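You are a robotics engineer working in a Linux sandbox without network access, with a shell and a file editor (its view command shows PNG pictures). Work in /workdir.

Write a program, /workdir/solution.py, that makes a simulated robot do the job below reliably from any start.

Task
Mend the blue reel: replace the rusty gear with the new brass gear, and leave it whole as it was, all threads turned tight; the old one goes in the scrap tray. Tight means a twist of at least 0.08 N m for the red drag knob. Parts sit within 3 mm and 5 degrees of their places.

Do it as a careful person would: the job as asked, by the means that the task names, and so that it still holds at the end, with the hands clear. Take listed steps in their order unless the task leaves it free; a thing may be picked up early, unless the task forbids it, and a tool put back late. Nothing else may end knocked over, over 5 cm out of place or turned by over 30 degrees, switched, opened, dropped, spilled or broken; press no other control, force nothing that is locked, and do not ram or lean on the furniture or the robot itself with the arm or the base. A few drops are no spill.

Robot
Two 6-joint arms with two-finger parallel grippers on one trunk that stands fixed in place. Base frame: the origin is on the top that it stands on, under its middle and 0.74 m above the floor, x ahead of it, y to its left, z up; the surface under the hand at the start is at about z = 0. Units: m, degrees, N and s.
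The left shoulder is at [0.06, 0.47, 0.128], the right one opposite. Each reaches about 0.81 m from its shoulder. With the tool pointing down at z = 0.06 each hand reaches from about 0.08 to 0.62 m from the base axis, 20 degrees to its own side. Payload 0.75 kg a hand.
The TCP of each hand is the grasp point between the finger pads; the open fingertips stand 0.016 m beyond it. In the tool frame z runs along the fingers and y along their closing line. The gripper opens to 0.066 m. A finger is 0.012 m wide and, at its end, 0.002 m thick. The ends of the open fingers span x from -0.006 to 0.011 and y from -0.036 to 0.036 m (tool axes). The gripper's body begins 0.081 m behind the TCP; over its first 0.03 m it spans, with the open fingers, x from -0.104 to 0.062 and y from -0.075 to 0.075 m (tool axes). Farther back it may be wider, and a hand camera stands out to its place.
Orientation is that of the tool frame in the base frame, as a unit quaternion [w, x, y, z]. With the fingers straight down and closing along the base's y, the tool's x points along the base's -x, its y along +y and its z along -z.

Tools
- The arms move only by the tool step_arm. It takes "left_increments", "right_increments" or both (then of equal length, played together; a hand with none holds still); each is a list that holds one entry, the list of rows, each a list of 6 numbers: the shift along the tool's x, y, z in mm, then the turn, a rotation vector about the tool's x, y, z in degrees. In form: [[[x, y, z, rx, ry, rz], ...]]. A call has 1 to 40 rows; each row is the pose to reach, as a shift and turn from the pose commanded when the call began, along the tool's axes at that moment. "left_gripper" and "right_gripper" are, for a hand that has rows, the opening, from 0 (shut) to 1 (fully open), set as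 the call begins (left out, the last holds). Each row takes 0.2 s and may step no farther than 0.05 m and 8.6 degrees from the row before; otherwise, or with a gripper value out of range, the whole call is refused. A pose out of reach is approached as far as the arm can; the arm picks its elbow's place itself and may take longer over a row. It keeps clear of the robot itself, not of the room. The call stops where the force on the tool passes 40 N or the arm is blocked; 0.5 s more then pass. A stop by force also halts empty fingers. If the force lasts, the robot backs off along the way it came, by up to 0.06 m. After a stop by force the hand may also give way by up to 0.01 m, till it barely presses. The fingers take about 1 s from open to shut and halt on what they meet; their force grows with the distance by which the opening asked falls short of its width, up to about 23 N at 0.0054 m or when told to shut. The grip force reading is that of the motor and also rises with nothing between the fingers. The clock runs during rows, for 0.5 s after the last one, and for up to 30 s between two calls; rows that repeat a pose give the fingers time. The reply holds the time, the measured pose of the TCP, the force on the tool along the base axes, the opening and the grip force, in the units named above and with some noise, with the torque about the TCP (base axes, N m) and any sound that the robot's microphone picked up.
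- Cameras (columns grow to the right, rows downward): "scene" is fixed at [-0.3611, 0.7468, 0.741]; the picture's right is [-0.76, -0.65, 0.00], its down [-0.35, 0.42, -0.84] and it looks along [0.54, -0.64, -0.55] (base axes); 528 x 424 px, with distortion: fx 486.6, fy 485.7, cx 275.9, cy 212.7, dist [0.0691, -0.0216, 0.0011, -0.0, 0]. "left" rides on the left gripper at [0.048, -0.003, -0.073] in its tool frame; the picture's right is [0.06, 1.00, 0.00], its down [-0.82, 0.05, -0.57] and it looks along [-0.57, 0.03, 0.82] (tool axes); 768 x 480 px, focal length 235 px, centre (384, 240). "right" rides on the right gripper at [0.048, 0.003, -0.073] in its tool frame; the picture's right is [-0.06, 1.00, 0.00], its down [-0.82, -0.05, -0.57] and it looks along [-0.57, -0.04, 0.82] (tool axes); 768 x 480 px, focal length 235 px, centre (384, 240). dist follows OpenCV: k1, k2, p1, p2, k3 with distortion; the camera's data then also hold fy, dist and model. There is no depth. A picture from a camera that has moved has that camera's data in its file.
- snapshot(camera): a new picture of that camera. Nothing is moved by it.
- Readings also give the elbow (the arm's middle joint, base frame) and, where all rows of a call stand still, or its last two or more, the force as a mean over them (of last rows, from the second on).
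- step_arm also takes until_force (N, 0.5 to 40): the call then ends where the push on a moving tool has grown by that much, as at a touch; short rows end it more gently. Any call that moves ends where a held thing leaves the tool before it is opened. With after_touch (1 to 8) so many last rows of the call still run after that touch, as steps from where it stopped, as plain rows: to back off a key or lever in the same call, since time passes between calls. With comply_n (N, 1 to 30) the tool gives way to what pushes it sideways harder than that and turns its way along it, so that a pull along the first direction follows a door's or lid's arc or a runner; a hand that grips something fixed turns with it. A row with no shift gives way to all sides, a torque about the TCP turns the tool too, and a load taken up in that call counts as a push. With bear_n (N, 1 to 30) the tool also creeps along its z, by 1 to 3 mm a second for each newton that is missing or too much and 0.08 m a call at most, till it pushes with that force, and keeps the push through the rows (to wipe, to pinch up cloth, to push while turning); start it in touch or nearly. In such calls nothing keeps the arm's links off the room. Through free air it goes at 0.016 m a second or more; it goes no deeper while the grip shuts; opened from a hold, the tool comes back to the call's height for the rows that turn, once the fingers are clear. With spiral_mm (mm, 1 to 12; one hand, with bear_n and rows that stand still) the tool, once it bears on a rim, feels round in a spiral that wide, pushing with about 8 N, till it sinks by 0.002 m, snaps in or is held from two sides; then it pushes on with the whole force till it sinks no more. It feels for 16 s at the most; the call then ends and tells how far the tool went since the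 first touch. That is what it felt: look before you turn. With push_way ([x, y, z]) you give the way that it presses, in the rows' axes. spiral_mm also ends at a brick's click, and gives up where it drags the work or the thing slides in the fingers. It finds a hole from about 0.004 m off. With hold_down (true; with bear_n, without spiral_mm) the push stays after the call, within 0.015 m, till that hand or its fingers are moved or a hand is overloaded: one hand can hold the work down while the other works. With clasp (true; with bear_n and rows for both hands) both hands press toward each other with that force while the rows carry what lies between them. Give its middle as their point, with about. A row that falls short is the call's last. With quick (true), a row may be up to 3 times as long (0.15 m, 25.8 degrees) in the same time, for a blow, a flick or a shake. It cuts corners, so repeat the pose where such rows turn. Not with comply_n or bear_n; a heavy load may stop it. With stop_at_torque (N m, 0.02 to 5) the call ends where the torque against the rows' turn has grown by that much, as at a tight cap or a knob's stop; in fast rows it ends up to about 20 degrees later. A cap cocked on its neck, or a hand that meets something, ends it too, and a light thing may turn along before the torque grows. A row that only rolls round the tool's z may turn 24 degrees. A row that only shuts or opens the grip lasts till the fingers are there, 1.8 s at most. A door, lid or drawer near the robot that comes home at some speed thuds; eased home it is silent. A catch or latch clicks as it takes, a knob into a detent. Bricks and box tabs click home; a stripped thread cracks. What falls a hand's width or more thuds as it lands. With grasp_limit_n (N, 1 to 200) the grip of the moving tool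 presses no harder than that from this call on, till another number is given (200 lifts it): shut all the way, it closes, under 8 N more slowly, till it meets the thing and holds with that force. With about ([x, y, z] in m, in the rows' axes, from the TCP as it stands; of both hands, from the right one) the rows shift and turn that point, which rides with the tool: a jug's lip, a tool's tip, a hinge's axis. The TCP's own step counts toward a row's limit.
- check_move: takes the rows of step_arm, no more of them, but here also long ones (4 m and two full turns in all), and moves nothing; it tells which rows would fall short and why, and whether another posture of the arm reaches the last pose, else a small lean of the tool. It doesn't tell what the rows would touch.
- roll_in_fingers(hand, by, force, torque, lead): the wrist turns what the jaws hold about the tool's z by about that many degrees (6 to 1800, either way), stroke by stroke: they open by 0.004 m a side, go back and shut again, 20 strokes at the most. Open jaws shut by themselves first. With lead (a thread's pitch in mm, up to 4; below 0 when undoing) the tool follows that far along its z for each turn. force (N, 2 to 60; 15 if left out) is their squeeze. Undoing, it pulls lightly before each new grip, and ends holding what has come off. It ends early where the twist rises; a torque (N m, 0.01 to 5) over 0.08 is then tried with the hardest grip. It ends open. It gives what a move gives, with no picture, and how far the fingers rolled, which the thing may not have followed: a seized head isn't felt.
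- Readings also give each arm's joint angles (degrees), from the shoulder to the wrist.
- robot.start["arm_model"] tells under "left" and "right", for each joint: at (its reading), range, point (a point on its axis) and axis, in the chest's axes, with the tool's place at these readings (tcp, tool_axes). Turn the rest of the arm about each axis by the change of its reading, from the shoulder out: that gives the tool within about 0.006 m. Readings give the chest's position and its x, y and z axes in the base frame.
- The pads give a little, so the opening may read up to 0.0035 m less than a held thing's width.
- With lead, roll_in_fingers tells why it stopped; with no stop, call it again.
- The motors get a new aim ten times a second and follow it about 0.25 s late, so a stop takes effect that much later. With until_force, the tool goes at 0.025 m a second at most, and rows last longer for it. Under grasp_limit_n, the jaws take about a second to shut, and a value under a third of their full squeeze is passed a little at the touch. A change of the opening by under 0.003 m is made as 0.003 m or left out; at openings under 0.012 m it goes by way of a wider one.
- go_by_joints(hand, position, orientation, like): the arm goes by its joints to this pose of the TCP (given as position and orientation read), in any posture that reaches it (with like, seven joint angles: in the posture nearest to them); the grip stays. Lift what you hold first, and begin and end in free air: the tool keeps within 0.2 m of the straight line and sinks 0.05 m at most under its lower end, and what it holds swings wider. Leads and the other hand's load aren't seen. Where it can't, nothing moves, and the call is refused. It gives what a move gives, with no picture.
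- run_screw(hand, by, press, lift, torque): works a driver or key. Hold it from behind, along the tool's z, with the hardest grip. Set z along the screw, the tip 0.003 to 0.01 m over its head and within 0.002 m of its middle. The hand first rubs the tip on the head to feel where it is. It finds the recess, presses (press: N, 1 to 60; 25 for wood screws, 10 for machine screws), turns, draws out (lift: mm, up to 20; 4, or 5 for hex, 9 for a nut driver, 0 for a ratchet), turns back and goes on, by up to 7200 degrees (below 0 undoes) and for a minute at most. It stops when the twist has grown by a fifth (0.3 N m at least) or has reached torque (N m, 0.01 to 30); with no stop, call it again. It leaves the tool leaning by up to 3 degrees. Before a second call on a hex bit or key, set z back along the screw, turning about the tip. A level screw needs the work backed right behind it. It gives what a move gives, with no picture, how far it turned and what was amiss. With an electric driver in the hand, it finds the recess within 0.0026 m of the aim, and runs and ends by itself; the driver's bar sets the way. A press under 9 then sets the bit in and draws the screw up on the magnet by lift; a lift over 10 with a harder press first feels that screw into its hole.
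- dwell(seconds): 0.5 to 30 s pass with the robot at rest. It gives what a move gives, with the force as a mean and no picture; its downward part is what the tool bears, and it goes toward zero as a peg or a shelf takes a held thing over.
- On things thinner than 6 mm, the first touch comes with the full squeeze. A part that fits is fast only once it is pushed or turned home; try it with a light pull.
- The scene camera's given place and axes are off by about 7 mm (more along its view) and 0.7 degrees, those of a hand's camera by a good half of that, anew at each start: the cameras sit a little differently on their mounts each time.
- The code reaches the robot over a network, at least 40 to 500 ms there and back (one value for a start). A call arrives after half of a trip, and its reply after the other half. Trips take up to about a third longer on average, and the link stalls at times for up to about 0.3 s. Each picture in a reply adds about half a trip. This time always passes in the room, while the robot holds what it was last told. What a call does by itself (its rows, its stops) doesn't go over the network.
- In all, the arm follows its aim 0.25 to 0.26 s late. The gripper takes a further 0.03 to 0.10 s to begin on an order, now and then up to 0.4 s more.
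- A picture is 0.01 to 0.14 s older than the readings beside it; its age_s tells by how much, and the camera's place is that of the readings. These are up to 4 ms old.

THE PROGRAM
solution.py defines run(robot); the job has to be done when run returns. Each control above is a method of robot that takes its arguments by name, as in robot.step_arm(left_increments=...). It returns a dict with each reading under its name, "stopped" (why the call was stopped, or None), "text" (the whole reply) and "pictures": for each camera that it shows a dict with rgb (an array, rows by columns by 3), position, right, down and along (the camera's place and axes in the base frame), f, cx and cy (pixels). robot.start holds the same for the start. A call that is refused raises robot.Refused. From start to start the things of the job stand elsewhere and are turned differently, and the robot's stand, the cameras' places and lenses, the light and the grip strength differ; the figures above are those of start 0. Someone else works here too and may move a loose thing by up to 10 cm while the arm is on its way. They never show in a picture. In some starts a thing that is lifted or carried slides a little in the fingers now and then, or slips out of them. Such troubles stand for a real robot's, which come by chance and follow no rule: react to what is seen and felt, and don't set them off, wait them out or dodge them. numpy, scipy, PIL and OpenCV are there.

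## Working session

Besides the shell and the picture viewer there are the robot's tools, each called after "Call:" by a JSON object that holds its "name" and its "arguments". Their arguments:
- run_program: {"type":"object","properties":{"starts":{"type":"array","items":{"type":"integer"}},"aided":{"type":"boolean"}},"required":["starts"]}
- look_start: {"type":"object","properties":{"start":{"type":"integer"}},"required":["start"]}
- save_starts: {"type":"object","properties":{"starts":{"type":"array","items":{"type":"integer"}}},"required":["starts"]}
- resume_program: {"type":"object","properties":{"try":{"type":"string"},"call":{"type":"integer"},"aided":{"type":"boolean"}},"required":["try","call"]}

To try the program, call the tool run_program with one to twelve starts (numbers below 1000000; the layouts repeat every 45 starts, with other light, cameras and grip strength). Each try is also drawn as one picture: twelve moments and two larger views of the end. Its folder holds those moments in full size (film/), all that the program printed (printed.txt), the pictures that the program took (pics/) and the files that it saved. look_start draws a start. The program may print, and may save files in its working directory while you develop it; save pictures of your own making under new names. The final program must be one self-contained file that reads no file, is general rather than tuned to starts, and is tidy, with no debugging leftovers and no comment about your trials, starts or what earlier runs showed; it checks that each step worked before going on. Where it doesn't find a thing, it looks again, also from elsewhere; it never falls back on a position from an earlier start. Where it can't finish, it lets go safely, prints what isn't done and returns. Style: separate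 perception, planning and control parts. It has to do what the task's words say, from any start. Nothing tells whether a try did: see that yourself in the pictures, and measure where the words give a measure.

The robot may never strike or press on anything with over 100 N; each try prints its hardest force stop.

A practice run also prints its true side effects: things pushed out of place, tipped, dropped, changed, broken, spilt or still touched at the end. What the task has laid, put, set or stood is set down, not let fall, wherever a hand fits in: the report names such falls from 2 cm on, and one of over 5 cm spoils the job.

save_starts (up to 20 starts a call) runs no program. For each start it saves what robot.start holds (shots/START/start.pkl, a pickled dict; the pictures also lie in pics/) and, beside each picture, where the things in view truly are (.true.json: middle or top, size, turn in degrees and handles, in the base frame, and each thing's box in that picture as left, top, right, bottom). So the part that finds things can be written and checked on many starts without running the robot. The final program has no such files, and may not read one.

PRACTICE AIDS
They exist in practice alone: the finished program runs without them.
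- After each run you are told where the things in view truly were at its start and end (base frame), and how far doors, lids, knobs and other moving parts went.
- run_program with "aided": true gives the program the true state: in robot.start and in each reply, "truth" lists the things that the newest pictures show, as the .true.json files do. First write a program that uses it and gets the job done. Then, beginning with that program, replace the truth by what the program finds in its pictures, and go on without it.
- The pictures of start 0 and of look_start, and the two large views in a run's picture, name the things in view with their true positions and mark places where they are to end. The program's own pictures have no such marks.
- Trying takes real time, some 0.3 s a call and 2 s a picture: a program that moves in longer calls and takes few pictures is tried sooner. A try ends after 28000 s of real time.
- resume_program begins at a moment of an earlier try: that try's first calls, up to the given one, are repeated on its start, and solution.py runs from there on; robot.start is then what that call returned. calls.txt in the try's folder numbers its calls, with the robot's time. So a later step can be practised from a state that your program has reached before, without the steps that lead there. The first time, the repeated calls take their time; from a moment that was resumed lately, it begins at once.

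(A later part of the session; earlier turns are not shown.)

```bash
cd /workdir && ls && ls tmp && wc -l src/*.py && cat tmp/ev && cat tmp/lt && cat tmp/trace && cat tmp/build
```

```text
__pycache__
ba0.py
ba1.py
ckpt.py
dev.py
lib0.py
old
pics
runs
sabotage.py
shots
solution.py
src
start0
tmp
tracer.py
S.pkl
a.png
all.py
bear.py
build
cal017.pkl
cal1.py
cal2.py
cal3.py
cal4.py
chg.py
cover.py
drops.py
e1.py
e2.py
e3.py
e4.py
e5.py
e6.py
e7.py
e8.py
ed.py
ev
fr2.py
fr3.py
fric.py
g1.py
g2.py
g3.py
g4.py
ins.py
lg
lt
m121.pkl
mem.py
memlog.txt
mk.py
mount.py
names.py
off.py
p1.py
p2.py
q.py
r1.py
reach.py
rebuild.py
s1.py
s2.py
s3.py
s4.py
s5.py
s6.py
s7.py
samples.py
sc0.png
sc1.png
sc2.png
t1.py
t2.py
tab.py
tips.py
tips2.py
tipsA.txt
tipsB.txt
trace
tray.py
tray2.py
truths.pkl
v1.py
v109.pkl
v2.py
v3.py
v4.py
v5.py
v6.py
v7.py
vv.pkl
vv116.pkl
vv117.pkl
vv120.pkl
w1.py
w2.py
x1.py
x2.py
x3.py
y1.py
y2.py
y3.py
y4.py
   170 src/a_geometry.py
   256 src/b_views.py
   263 src/c_parts.py
   205 src/c_table.py
   243 src/d_plan.py
   302 src/e_hand.py
   479 src/f_worker.py
   133 src/g_job.py
  2051 total
#!/bin/bash
# tmp/ev RUN FROM TO : events only
W=${W:-135} /workdir/tmp/lt $1 $2 $3 | grep -E "SABOT|ASKEW|has_shifted [TF]|TRUE|!!|STOP|SOUND|fit_any|new_things|choose_grasp|choose_place|grip held|=====|set_down|> orbit|> search|> recover|feel_way False|read_reel None" | grep -v -E "${X:-^$}"
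#!/bin/bash
# tmp/lt RUN FROM TO : compact log between two times
grep -v -E "< (line_up|anchor|roll_by|set_gap|dip)|> see_reel|fit_outlines.*0\.0[0-9]*\)$|> take_knob|> leave_reel" /workdir/runs/$1/log.txt | awk -v a=${2:-0} -v b=${3:-99999} '$1>=a && $1<=b' | sed -e 's/; the commanded pose is now the measured one//' -e 's/  */ /g' -e 's/\[ /[/g' -e 's/ \]/]/g' | grep -v -E "${X:-^$}" | cut -c1-${W:-150}
#!/bin/bash
echo "exec(open('/workdir/tracer.py').read())" > /workdir/solution.py
#!/bin/bash
cd /workdir; python3 -c "
import glob
open('solution.py','w').write('\n\n\n'.join(open(f).read().strip() for f in sorted(glob.glob('src/[a-y]_*.py')))+'\n')"
python3 -m py_compile solution.py && wc -l solution.py
```

```bash
cd /workdir && cat src/d_plan.py src/e_hand.py
```

```text
# =============================================================================
# Planning: grasps and places with room for the hand
# =============================================================================

PAD = np.array([1.5, 0.0, 11.0]) * MM       # the point between the pads that takes a part, in the tool frame
FINGER_END = np.array([[-2.5, 0.0, 16.0], [8.5, 0.0, 16.0]]) * MM
CAMERA = np.array([48.0, 0.0, -73.0]) * MM
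TRUNK_RADIUS = 0.06
HOVER = 0.06
TIGHT_SPARE = 0.009         # by how much the fingers open wider than a part where there is little room
LEAN_RANGE = (-36, 48)      # how far the fingers can lean before the gripper's body nears the bench
FALLEN = 20                 # the tilt from which a part no longer counts as standing
SQUARING = 0.45             # how askew a part may lie for the shutting fingers to square it


class Room:
    """How far each place over the bench is from the things that stand on it."""

    CORNER, CELL, SHAPE = np.array([-0.15, -0.75, 0.008]), np.array([0.006, 0.006, 0.01]), (130, 250, 28)

    def __init__(self, bench):
        self.bench = bench
        self.floor = self.CORNER + np.moveaxis(np.indices(self.SHAPE[:2] + (1,)), 0, -1)[:, :, 0] * self.CELL
        self.heights = self.CORNER[2] + np.arange(self.SHAPE[2]) * self.CELL[2]
        self.standing, self.board = np.stack([bench.solid_cells(self.over(strip)) for strip in self.floor], 1)
        edge = np.argmin(self.standing[..., 0].mean(1) > 0.75) + 2      # behind the bench there is only the robot's trunk
        self.standing[:edge] &= self.column(np.zeros(2), TRUNK_RADIUS)[:edge, :, None]
        self.distances = None

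    def over(self, floor):
        """The middles of the cells over points of the floor."""
        return floor[..., None, :] + (self.heights[:, None] - self.CORNER[2]) * UP

    def carve(self, views):
        """Free what further views see through, and what is over that."""
        for view in views:
            sights = [(view, self.bench.label(view))]
            self.standing &= ~np.array([self.bench.sees_through(self.over(strip), sights) for strip in self.floor])
        self.standing = np.logical_and.accumulate(self.standing, 2)

    def column(self, point, radius):
        return span(self.floor, point) < radius

    def update(self, cradle, tray, taken, freed=None):
        """Work out the distances with upright cylinders (middle, radius, extent) added, and one left out with its floor."""
        solid, floor = self.standing.copy(), -1.0
        solid[cradle.covers(self.floor, 0.025)] = False
        if freed:
            middle, radius, extent = freed
            solid[self.column(middle, radius + 0.01)] = False
            floor = middle[2] - extent + 0.005
        if tray:
            beyond = tray.beyond(self.floor)
            solid[beyond < 0.018] = False
            solid[np.abs(beyond) < 0.004] = self.heights < Tray.HEIGHT
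        for middle, radius, extent in taken:
            solid[self.column(middle, radius + 0.002)] |= self.heights < middle[2] + extent
        solid |= self.board
        outside, inside = (np.float32(distance_transform_edt(cells, sampling=self.CELL)) for cells in (~solid, solid))
        self.distances = outside - inside + np.float32(self.CELL[0] * (solid - 0.5))
        near = self.column(cradle.tip, 0.2)
        self.distances[near] = np.minimum(self.distances[near], cradle.distance(self.over(self.floor[near]), floor))

    def clearance(self, points):
        """The least distance of a cloud of points, or of each of several, from anything; below zero inside."""
        cells = np.moveaxis((points - self.CORNER) / self.CELL, -1, 0)
        above = np.maximum(cells[2] - self.SHAPE[2] + 1, 0) * self.CELL[2]
        return (map_coordinates(self.distances, cells, order=1, mode='nearest') + above).min(-1)


def hand_hull(gap, step=0.024):
    """Points about a step apart on the fingers, the camera, the gripper's body and the wrist, in the tool frame."""
    def spaced(first, last):
        return np.linspace(first, last, round((last - first) / step) + 1)

    fingers = [[x, side * (gap / 2 + thickness), 0.016 - depth] for depth in spaced(0, 0.12) * 0.65 for side in (-1, 1)
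               for x in (-0.004 - 0.17 * depth, 0.009 + 0.17 * depth) for thickness in (0.002, 0.003 + 0.45 * depth)]
    camera = [[x, y, -0.074 + 0.6 * (x - 0.048)] for x in spaced(0.03, 0.068) for y in spaced(-0.023, 0.023)]
    body = [[x, y, z] for x in spaced(-0.104, 0.062) for y in spaced(-0.075, 0.075)
            for z in (-0.081, -0.115) if z > -0.1 or abs(y) > 0.07 or x < -0.1 or x > 0.06]
    return np.concatenate([fingers, camera, body] + [circle(0.06) - back * UP for back in (0.145, 0.18, 0.215)])


def way_in(pose, hull, back):
    """The points of a hull as it comes down from above to a pose, for the last part along the fingers."""
    poses = [drawn_back(pose, way) for way in np.arange(0, back + MM, 0.02)]
    return np.concatenate([apply(one, hull) for one in poses + [raised(poses[-1], up) for up in (0.03, 0.06, 0.1)]])


def over_bench(pose, level):
    """The tool pose, raised if need be to keep the ends of the fingers over a level."""
    return raised(pose, max(level - apply(pose, FINGER_END)[:, 2].min(), 0))


def askew_of(pose, heading):
    """The cosine of the angle between a fallen part's axis and the closing line of the fingers; zero if it stands."""
    return min(abs(pose[:3, 2] @ turn('z', heading)[:, 1]), 1) * (tilt_of(pose) > FALLEN)


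def grasp_pose(part, pose, heading, lean, shift=0.0):
    """The tool pose that holds a part which lies at this pose; shift sets the pads off toward the heading."""
    rotation = pointing_down(np.zeros(3), heading, -lean)[:3, :3]
    height = part.hold if tilt_of(pose) < FALLEN else part.waist if askew_of(pose, heading) < SQUARING else part.height / 2
    point = apply(pose, height * UP) + shift * turn('z', heading)[:, 0]
    return over_bench(make_pose(rotation, point - rotation @ PAD), part.middle(pose)[2] - part.extent(pose))


def tight_opening(part, pose, heading):
    askew = askew_of(pose, heading)
    return part.width(askew * (askew > SQUARING)) + TIGHT_SPARE


def awkwardness(part, pose, heading, lean, wanted):
    """How much is left to do after a grasp.

    At best the part then stands at the wanted lean; at worst it is held askew and can only be moved to a freer place."""
    askew, standing_lean = askew_of(pose, heading), lean + pitch_of(pose, heading)
    if askew > SQUARING:
        return 0.3
    left_over = abs(standing_lean - np.clip(standing_lean, *LEAN_RANGE))
    return 0.05 * askew + 0.1 * (askew > 0.2) + 0.001 * left_over + 0.022 * (abs(standing_lean - wanted) > 1)


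def choose_grasp(hand, room, part, pose, wanted, failed=()):
    """The heading, lean and shift of a grasp, or None. One that may graze something is the last resort."""
    bearing, options = hand.bearing(pose[:3, 3]), []
    for spin in np.arange(-160, 161, 10 if tilt_of(pose) < FALLEN else 4):
        heading = bearing + spin
        opening = tight_opening(part, pose, heading)
        hull = hand_hull(opening, 0.012)
        for lean, shift in product({wanted, 0, -18, 24, -27, 36, *LEAN_RANGE}, (0.0, -4 * MM, 4 * MM)):
            grasp = grasp_pose(part, pose, heading, lean, shift)
            clearance = room.clearance(way_in(grasp, hull, HOVER))
            failures = sum(np.linalg.norm(difference(grasp, other)) < 35 for other in failed)
            merit = (min(clearance, 0.025) + 4 * min(clearance, 0.006) - 0.5 * (clearance < -0.0005)
                     - 6e-5 * abs(spin) - 1e-4 * abs(lean) - 8 * abs(shift) - 0.03 * failures
                     - awkwardness(part, pose, heading, lean, wanted))
            if clearance > -0.004 and opening < hand.FULL_GAP + MM:
                options.append((merit, heading, lean, shift))
    for _, *grasp in sorted(options, reverse=True):
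        if hand.can_go_down_to(grasp_pose(part, pose, *grasp)):
            return grasp
    return None


def choose_opening(room, part, pose, grasp):
    """How wide to open the fingers for a grasp."""
    tight = tight_opening(part, pose, grasp[0])
    spare = room.clearance(way_in(grasp_pose(part, pose, *grasp), hand_hull(tight, 0.012), HOVER)) - 0.002
    return min(tight + np.clip(2 * spare, 0, TIGHT_SPARE), Hand.FULL_GAP)


def choose_place(hand, room, part, leans, failed=()):
    """A foot for the part on bare wood near the hand, and a heading with room for these leans; or None."""
    shoulder = np.r_[hand.chain.shoulder[:2], room.bench.level]
    feet = shoulder + disc_grid(0.46, 0.012)
    feet = feet[(feet[:, 0] > 0.04) & (feet[:, 0] < 0.42) & (span(feet, shoulder) > 0.19)]
    for pose in failed:
        feet = feet[span(feet, pose[:3, 3]) > 0.08]
    feet = feet[room.bench.is_wood(feet[:, None] + circle(part.radius + 0.012)).all(1)]
    own_room = room.clearance(feet[:, None] + circle(part.radius))
    feet, own_room = feet[own_room > 0.008], own_room[own_room > 0.008]
    bearings, options = np.array([hand.bearing(foot) for foot in feet]), []
    for heading in range(-180, 180, 15):
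        hull = np.concatenate([apply(grasp_pose(part, np.eye(4), heading, lean), hand_hull(part.opening)) for lean in leans])
        clearance = np.minimum(room.clearance(feet[:, None] + hull), own_room)
        spin = np.abs((heading - bearings + 180) % 360 - 180)
        toward_shoulder = np.max([lean * np.cos(np.radians(spin)) for lean in leans], 0)
        usable = (clearance > 0.004) & (spin < 150) & (span(feet, shoulder) > 0.19 + 0.0018 * toward_shoulder)
        merit = (np.minimum(clearance, 0.022) + 0.3 * np.minimum(own_room, 0.045) - 4e-5 * spin
                 - 0.02 * span(feet, hand.position))
        options += [(merit[k], heading, feet[k]) for k in np.nonzero(usable)[0]]
    for _, heading, foot in sorted(options, key=lambda option: -option[0])[:1500]:
        if all(hand.can_go_down_to(grasp_pose(part, upright(foot), heading, lean)) for lean in leans):
            return foot, heading
    return None


def righting_leans(part, standing_lean, wanted):
    """Pairs of leans at which to set a held part down and to take it anew; those that right it soonest come first."""
    leans = [np.clip(standing_lean, *np.multiply(LEAN_RANGE, share)) for share in (1, 0.75, 0.5, 0)]
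    other_way = LEAN_RANGE[0] if standing_lean > 0 else LEAN_RANGE[1]
    pairs = [(lean, wanted) for lean in leans if abs(standing_lean - lean) < part.righting]
    pairs += [(lean, other_way * share) for share in (1, 0.75, 0) for lean in leans]
    return list(dict.fromkeys(pairs))


def choose_orbit(hand, room, top):
    """Up to four poses with room from which what lies under a point is seen closely and from different sides."""
    hull, options, chosen = hand_hull(hand.FULL_GAP), [], []
    for lean, sway, spin, aside, back in product((0, 20, -20), (0, 20, -20), range(-150, 151, 30), (0.028, 0.0),
                                                 (0.045, 0.07, 0.1, 0.14)):
        pose = hand.over(top, lean, spin, sway) @ upright([aside, 0, -back])
        sight = apply(pose, CAMERA) - top
        if room.clearance(way_in(pose, hull, 0)) > 0.012:
            slant = np.degrees(np.arccos(unit(sight)[2]))
            blocked = room.clearance(top + np.linspace(0.15, 1, 12)[:, None] * sight) < 0
            cost = 200 * back + 0.3 * abs(slant - 30) + 25 * blocked + 0.05 * np.hypot(lean, sway)
            options.append((pose, unit(sight), cost))

    def merit(option):
        apart = [np.degrees(np.arccos(min(option[1] @ other[1], 1))) for other in chosen]
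        return min(apart + [40]) - option[2]

    def usable(pose):
        return hand.can_go_to(pose) and not hand.is_stretched(pose) and choose_height(hand, room, pose)[1] > 0

    while options and len(chosen) < 4:
        options.sort(key=merit)
        while options and not usable(options[-1][0]):
            options.pop()
        chosen += options[-1:]
        del options[-1:]
    return [pose for pose, _, _ in chosen]


def choose_height(hand, room, pose, load=np.zeros((0, 3))):
    """How high to cross over to a pose, and the room that there is then; the load's points are in the tool frame."""
    hull, options = np.r_[hand_hull(hand.FULL_GAP), load], []
    for height in hand.TRAVEL_HEIGHT + np.array([0, 0.025, 0.05]):
        poses = [hand.model.tool(joints) for joints in hand.route(pose, height)]
        across = [room.clearance(apply(one, hull)) for one in poses if one[2, 3] > height - 0.005]
        options.append((height, min(across, default=1.0)))
        if options[-1][1] > 0.008:
            break
    return max(options, key=lambda option: option[1])


def choose_viewpoints(hand, room, grasp):
    """Poses over a grasp from which the part is seen from two sides and, last, from the middle."""
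    hull = hand_hull(hand.FULL_GAP)
    middle = max((raised(grasp, HOVER + extra) for extra in (0, 0.02, 0.04, 0.07, 0.1)),
                 key=lambda pose: min(room.clearance(apply(pose, hull)), 0.002))
    enough = min(room.clearance(apply(middle, hull)), 0.01)
    poses = [upright(turn('z', heading_of(grasp) + angle) @ [0.042, 0, 0.015]) @ middle
             for angle in (90, -90, 135, -135, 45, -45, 180, 0)]
    poses = [pose for pose in poses if room.clearance(apply(pose, hull)) >= enough and hand.can_go_to(pose)]
    if not poses:
        return [raised(middle, 0.05), middle]
    farthest = max(poses, key=lambda pose: np.linalg.norm(pose[:3, 3] - poses[0][:3, 3]))
    return [poses[0], farthest, middle]


# =============================================================================
# Control: one arm with its gripper and camera
# =============================================================================

WAIST, SHOULDER, ELBOW, FOREARM, WRIST, ROLL = range(6)


def eased(count):
    """Parts of a way, one for each row, that start and end gently."""
    parts = np.arange(1, count + 1) / count
    return parts - 0.7 * np.sin(2 * np.pi * parts) / (2 * np.pi)


class Hand:
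    """Moves an arm to true poses, making up for the friction of its joints."""

    FULL_GAP = 0.066
    TRAVEL_HEIGHT = 0.25

    def __init__(self, robot, side):
        self.robot, self.side = robot, side
        self.chain = Chain(robot.start, side)
        self.mirror = np.sign(self.chain.axes[WAIST, 2])
        self.model = ArmModel(self.chain)
        self.note(robot.start)
        self.aim = self.chain.pose(self.joints)     # the pose last commanded, in the motors' terms
        self.aim_known = False
        self.shut = False       # whether the fingers were last told to shut

    def note(self, reply):
        w, x, y, z = reply[self.side + '_orientation']
        read = make_pose(Rotation.from_quat([x, y, z, w]).as_matrix(), reply[self.side + '_position'])
        self.joints = self.chain.refine(np.array(reply[self.side + '_joint angles'])[self.chain.moving], read)
        self.gap = reply[self.side + '_finger_gap']
        self.reply = reply

    @property
    def pose(self):
        return self.model.tool(self.joints)

    @property
    def position(self):
        return self.pose[:3, 3]

    @property
    def twist(self):
        """The torque (N m) with which the tool turns clockwise, as seen from above."""
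        return -np.array(self.reply[self.side + '_ft_torque']) @ self.pose[:3, 2]

    def look(self):
        picture = self.robot.snapshot(camera=self.side)['pictures'][self.side]
        return View(picture, self.joints).correct(self.model)

    # ---- kinematics

    def bearing(self, point):
        """The heading at which the wrist stands straight over this point."""
        offset = np.asarray(point)[:2] - self.chain.shoulder[:2]
        return np.degrees(np.arctan2(offset[1], offset[0]))

    def over(self, position, lean=0.0, spin=0.0, sway=0.0):
        """The pose at this position with the fingers leaning away from the shoulder, then spun about themselves."""
        return pointing_down(position, self.bearing(position), -lean, sway) @ pose_of([0, 0, 0, 0, 0, spin])

    def solve(self, pose):
        """The joint angles of the usual posture for a pose, or None."""
        bearing = self.bearing(pose[:3, 3])
        spin = (bearing - heading_of(pose) + 180) % 360 - 180
        joints = self.model.joints_for(pose, np.array([self.mirror * bearing, 10, 90, 0, 75, self.mirror * spin]))
        if joints is None or (np.minimum(joints - self.chain.limits[:, 0], self.chain.limits[:, 1] - joints) < 3).any():
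            return None
        return joints if abs(joints[FOREARM]) < 70 and joints[ELBOW] > 25 else None

    def can_reach(self, pose):
        return self.solve(pose) is not None

    def is_stretched(self, pose):
        """Whether the elbow is so straight at a pose in reach that its friction reads as a large force."""
        return self.solve(pose)[ELBOW] < 45

    def can_go_to(self, pose):
        """Whether the pose is in reach and the way there keeps clear of the robot itself."""
        if not self.can_reach(pose):
            return False
        try:
            rows = self.rows_for([self.aim_for(joints) for joints in self.route(pose)[::-3][::-1]])
            return 'fall short' not in self.robot.check_move(**{self.side + '_increments': [rows]})['text']
        except (Trouble, self.robot.Refused):
            return False

    def can_go_down_to(self, grasp):
        """Whether a grasp can be made from above, with some room to spare toward the shoulder."""
        postures = [self.solve(pose) for pose in (grasp, raised(grasp, HOVER), drawn_back(grasp, HOVER))]
        if any(joints is None for joints in postures):
            return False
        bends = np.array(postures)[:, WRIST]     # the arm loses its way where the wrist stands straight
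        nearer = upright(turn('z', self.bearing(grasp[:3, 3])) @ [-0.008, 0, 0]) @ grasp
        return (bends.min() > 6 or bends.max() < -6) and self.can_go_to(nearer)

    def solve_leaning(self, pose):
        """Joint angles for a pose, with the fingers leaning more or less if it cannot be reached as it is."""
        across = turn('z', self.bearing(pose[:3, 3]))[:, 1]
        for lean in (0, 8, -8, 16, -16, 24, -24, 32, -32, 42, -42, 55):
            joints = self.solve(displaced(pose, np.r_[0, 0, 0, across * lean]))
            if joints is not None:
                return joints
        raise Trouble(f'the {self.side} hand cannot reach {pose[:3, 3].round(3)}')

    def line(self, start, end, pace, guess):
        """Joint angles along a straight line; pace is the mean way a row."""
        step, path = difference(end, start), [guess]
        for part in eased(int(np.ceil(max(np.linalg.norm(step[:3]) * MM / pace, np.linalg.norm(step[3:]) / 4.5))) + 1):
            path.append(self.model.joints_for(displaced(start, step * part), path[-1]))
            if path[-1] is None:
                raise Trouble(f'the {self.side} hand cannot go straight to {end[:3, 3].round(3)}')
        return path[1:]

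    def sweep(self, waypoints):
        """Joint angles that pass evenly from one waypoint to the next."""
        places = np.array([self.chain.pose(joints)[:3, 3] for joints in waypoints])
        rows = np.maximum(np.linalg.norm(np.diff(places, axis=0), axis=1) / 0.027,
                          np.abs(np.diff(waypoints, axis=0)).max(1) / 5.5)
        marks = np.r_[0, np.cumsum(rows + 1e-6)]
        at = eased(int(np.ceil(marks[-1])) + 1) * marks[-1]
        return list(np.transpose([np.interp(at, marks, angles) for angles in np.transpose(waypoints)]))

    def column(self, pose, height):
        """Joint angles at steps straight over a pose, up to a height."""
        rise = height - pose[2, 3]
        count = int(np.ceil(rise / 0.04)) if rise > 2 * MM else 0
        return [self.solve_leaning(raised(pose, rise * step / count)) for step in range(1, count + 1)]

    def route(self, pose, height=TRAVEL_HEIGHT):
        """Joint angles that go up, across at a height that clears everything, and down to a pose."""
        up = [self.joints] + self.column(self.pose, height)
        down = self.column(pose, height)[::-1] + [self.solve_leaning(pose)]
        return [joints for leg in (up, [up[-1], down[0]], down) if len(leg) > 1 for joints in self.sweep(leg)]

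    def arc_to(self, carried, target, free):
        """The joint angles that bring a point riding with the tool onto the target, by the free joints alone."""
        joints = self.joints.copy()
        for _ in range(4):
            pose, jacobian = self.chain.pose_and_jacobian(joints + self.model.offsets)
            point = apply(pose, carried)
            slopes = jacobian[:3] + np.radians(np.cross(jacobian[3:].T, point - pose[:3, 3])).T / MM
            joints[free] += np.linalg.lstsq(slopes[:, free], (target - point) / MM, rcond=None)[0]
        return joints

    # ---- commands

    def aim_for(self, joints, way=0.0):
        """The aim that leaves the joints at these angles; way is +1, -1 or 0 as each rises, sinks or rests."""
        lever = np.radians(np.linalg.norm((self.chain.pose(joints)[:3, 3] - self.chain.shoulder)[:2])) / MM
        rising = np.array([-0.18, 0.105 * lever - 0.62, -0.13, -0.18, -0.22, -0.20])
        sinking = np.array([0.16, 0.27 * lever + 0.30, 0.82, 0.17, 0.25, 0.22])
        return self.chain.pose(joints - (rising + sinking) / 2 - way * (rising - sinking) / 2)

    def anchor(self):
        """Command a whole pose in free air, so that later rows count from a known one."""
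        aim = self.aim_for(self.joints)
        x, y, z, w = Rotation.from_matrix(aim[:3, :3]).as_quat()
        try:
            self.note(self.robot.go_by_joints(hand=self.side, position=aim[:3, 3].tolist(), orientation=[w, x, y, z],
                                              like=self.reply[self.side + '_joint angles']))
        except self.robot.Refused:
            return
        self.aim, self.aim_known = aim, True

    def rows_for(self, aims):
        """The aims as rows, whose turns go on counting beyond half a turn."""
        rows = [np.zeros(6)]
        for aim in aims:
            row = step_of(inv(self.aim) @ aim)
            other_way = np.r_[row[:3], row[3:] - 360 * unit(row[3:] + 1e-9)]
            rows.append(min(row, other_way, key=lambda option: np.linalg.norm(option - rows[-1])))
        return [row.tolist() for row in rows[1:]]

    def send(self, aims, gap=None, **options):
        """Play the aims as rows, split as the robot demands; returns whether a stop that was asked for came."""
        rows, last = [], self.aim
        for aim in aims:
            step = step_of(inv(last) @ aim)
            longest_turn = 23.6 if np.abs(step[:5]).max() < 1e-6 else 8.4
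            parts = int(np.ceil(max(np.linalg.norm(step[:3]) / 48, np.linalg.norm(step[3:]) / longest_turn, 1)))
            rows += [last @ pose_of(step * part / parts) for part in range(1, parts + 1)]
            last = aim
        if gap is not None:
            options[self.side + '_gripper'], self.shut = float(np.clip(gap / self.FULL_GAP, 0, 1)), gap == 0
        for first in range(0, len(rows), 40):
            batch = rows[first:first + 40]
            options[self.side + '_increments'] = [[step_of(inv(self.aim) @ aim).tolist() for aim in batch]]
            try:
                self.note(self.robot.step_arm(**options))
            except self.robot.Refused as refusal:
                raise Trouble(f'a move of the {self.side} arm was refused: {refusal}') from refusal
            self.aim = batch[-1]
            if self.reply['stopped']:
                self.aim, self.aim_known = self.aim_for(self.joints), False
                if 'stop_at_torque' in options and 'torque' in self.reply['stopped']:
                    return True
                raise Trouble(f"the {self.side} arm was stopped: {self.reply['stopped']}")
        return False

    def play(self, path, **options):
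        """Follow joint angles, leading each moving joint by its lag; a joint with next to no way rests."""
        aims, reached, way = [], self.joints, np.zeros(6)
        for joints in path:
            moving = (np.abs(joints - reached) > 0.08) | ((joints - reached) * way > 0)
            way = np.where(moving, np.sign(joints - reached), way)
            reached = np.where(moving, joints, reached)
            aims.append(self.aim_for(reached, way))
        self.send(aims, **options)

    def move(self, *poses, pace=0.022, **options):
        """Go through the poses in straight lines."""
        path, start = [], self.pose
        for pose in poses:
            path += self.line(start, pose, pace, path[-1] if path else self.joints)
            start = pose
        self.play(path, **options)

    def feel_way(self, pose):
        """Go straight to a pose by short stages, so that little is pressed or pushed; returns whether the way was free."""
        start, step = self.pose, difference(pose, self.pose)
        for part in np.linspace(0, 1, int(np.linalg.norm(step[:3]) / 22) + 2)[1:]:
            self.move(displaced(start, step * part), pace=0.01)
            if np.linalg.norm(displaced(start, step * part)[:3, 3] - self.position) > 7 * MM:
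                return False
        return True

    def rise(self, height=TRAVEL_HEIGHT, back=0.0):
        """Go up to a height, after drawing back so far along the fingers."""
        start = drawn_back(self.pose, back)
        waypoints = ([self.solve_leaning(start)] if back else []) + self.column(start, height)
        if waypoints:
            self.play(self.sweep([self.joints] + waypoints))

    def travel(self, pose, height=TRAVEL_HEIGHT, **options):
        """Go by the route to a pose in free air."""
        if not self.aim_known:
            self.rise(height)
            self.anchor()
        route = self.route(pose, height)
        self.play(route, **options)
        if np.linalg.norm(self.model.tool(route[-1])[:3, 3] - self.position) > 4 * MM:
            self.anchor()

    def reach(self, pose, tolerance, **options):
        """Come down to a pose within a sideways tolerance; after a miss, come down again with it allowed for."""
        goal = pose
        self.move(goal, pace=0.012, **options)
        for attempt in range(3):
            miss = difference(pose, self.pose)[:3]
            if np.linalg.norm(miss[:2]) * MM < tolerance and (-2.8 if attempt else -1.4) < miss[2] < 2:
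                return
            if np.linalg.norm(miss) > 6 or (attempt and miss[2] < -2.8):
                raise Trouble(f'something is in the way of the {self.side} hand')
            goal = displaced(goal, np.r_[0.8 * miss, 0, 0, 0])
            self.move(raised(goal, 0.014), goal, pace=0.007)

    def relax(self):
        """Stop pressing and creeping."""
        self.send([self.aim_for(self.joints)] * 2)

    def settle(self):
        """Let the fingers come to rest, as they do after a part has slipped out."""
        self.note(self.robot.dwell(seconds=1.0))

    def set_gap(self, gap, relax=False):
        """Open or shut the fingers while the arm rests."""
        self.send([self.aim_for(self.joints) if relax else self.aim] * 3, gap=gap)

    def roll_by(self, angle, step=23.5, **options):
        """Turn the wrist alone, clockwise as seen from above; returns whether a stop that was asked for came."""
        angles = np.linspace(0, angle, int(np.ceil(abs(angle) / step)) + 2)[1:]
        return self.send([self.aim @ pose_of([0, 0, 0, 0, 0, a]) for a in angles], **options)

    def roll_to(self, angle, **options):
        return self.roll_by(angle - self.mirror * self.joints[ROLL], **options)

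    def line_up(self, carried, target, tolerance=0.45 * MM):
        """Set waist and wrist so that the shoulder alone lowers a carried point onto the target.

        Joints stick and then jump, so each setting is made with a run-up and is checked by the readings."""
        run_up, lever = np.array([0.9, 0, 0, 0, -1.6, 0]), np.array([7.5, 0, 0, 0, 3.7, 0]) * MM
        trim = np.zeros(6)
        for attempt in range(8):
            wanted = self.arc_to(carried, target, [WAIST, SHOULDER, WRIST])
            amiss = np.abs((self.joints - wanted) * lever) > tolerance * (1 + 0.15 * max(attempt - 3, 0))
            if not amiss.any():
                return
            goal, way = np.where(amiss, wanted + trim, self.joints), np.sign(run_up) * amiss
            self.send([self.aim_for(goal - run_up * amiss, -way)] * 2
                      + [self.aim_for(goal - run_up * amiss * left, way) for left in (0.55, 0.2, 0.05, 0)])
            trim -= 0.6 * np.clip(self.joints - wanted, -0.5, 0.5) * amiss

    def dip(self, carried, target):
        """Lower a carried point toward the target by the shoulder alone; returns the height that it gets to."""
        self.play(np.linspace(self.joints, self.arc_to(carried, target, [SHOULDER]), 6)[1:])
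        return apply(self.pose, carried)[2]
```

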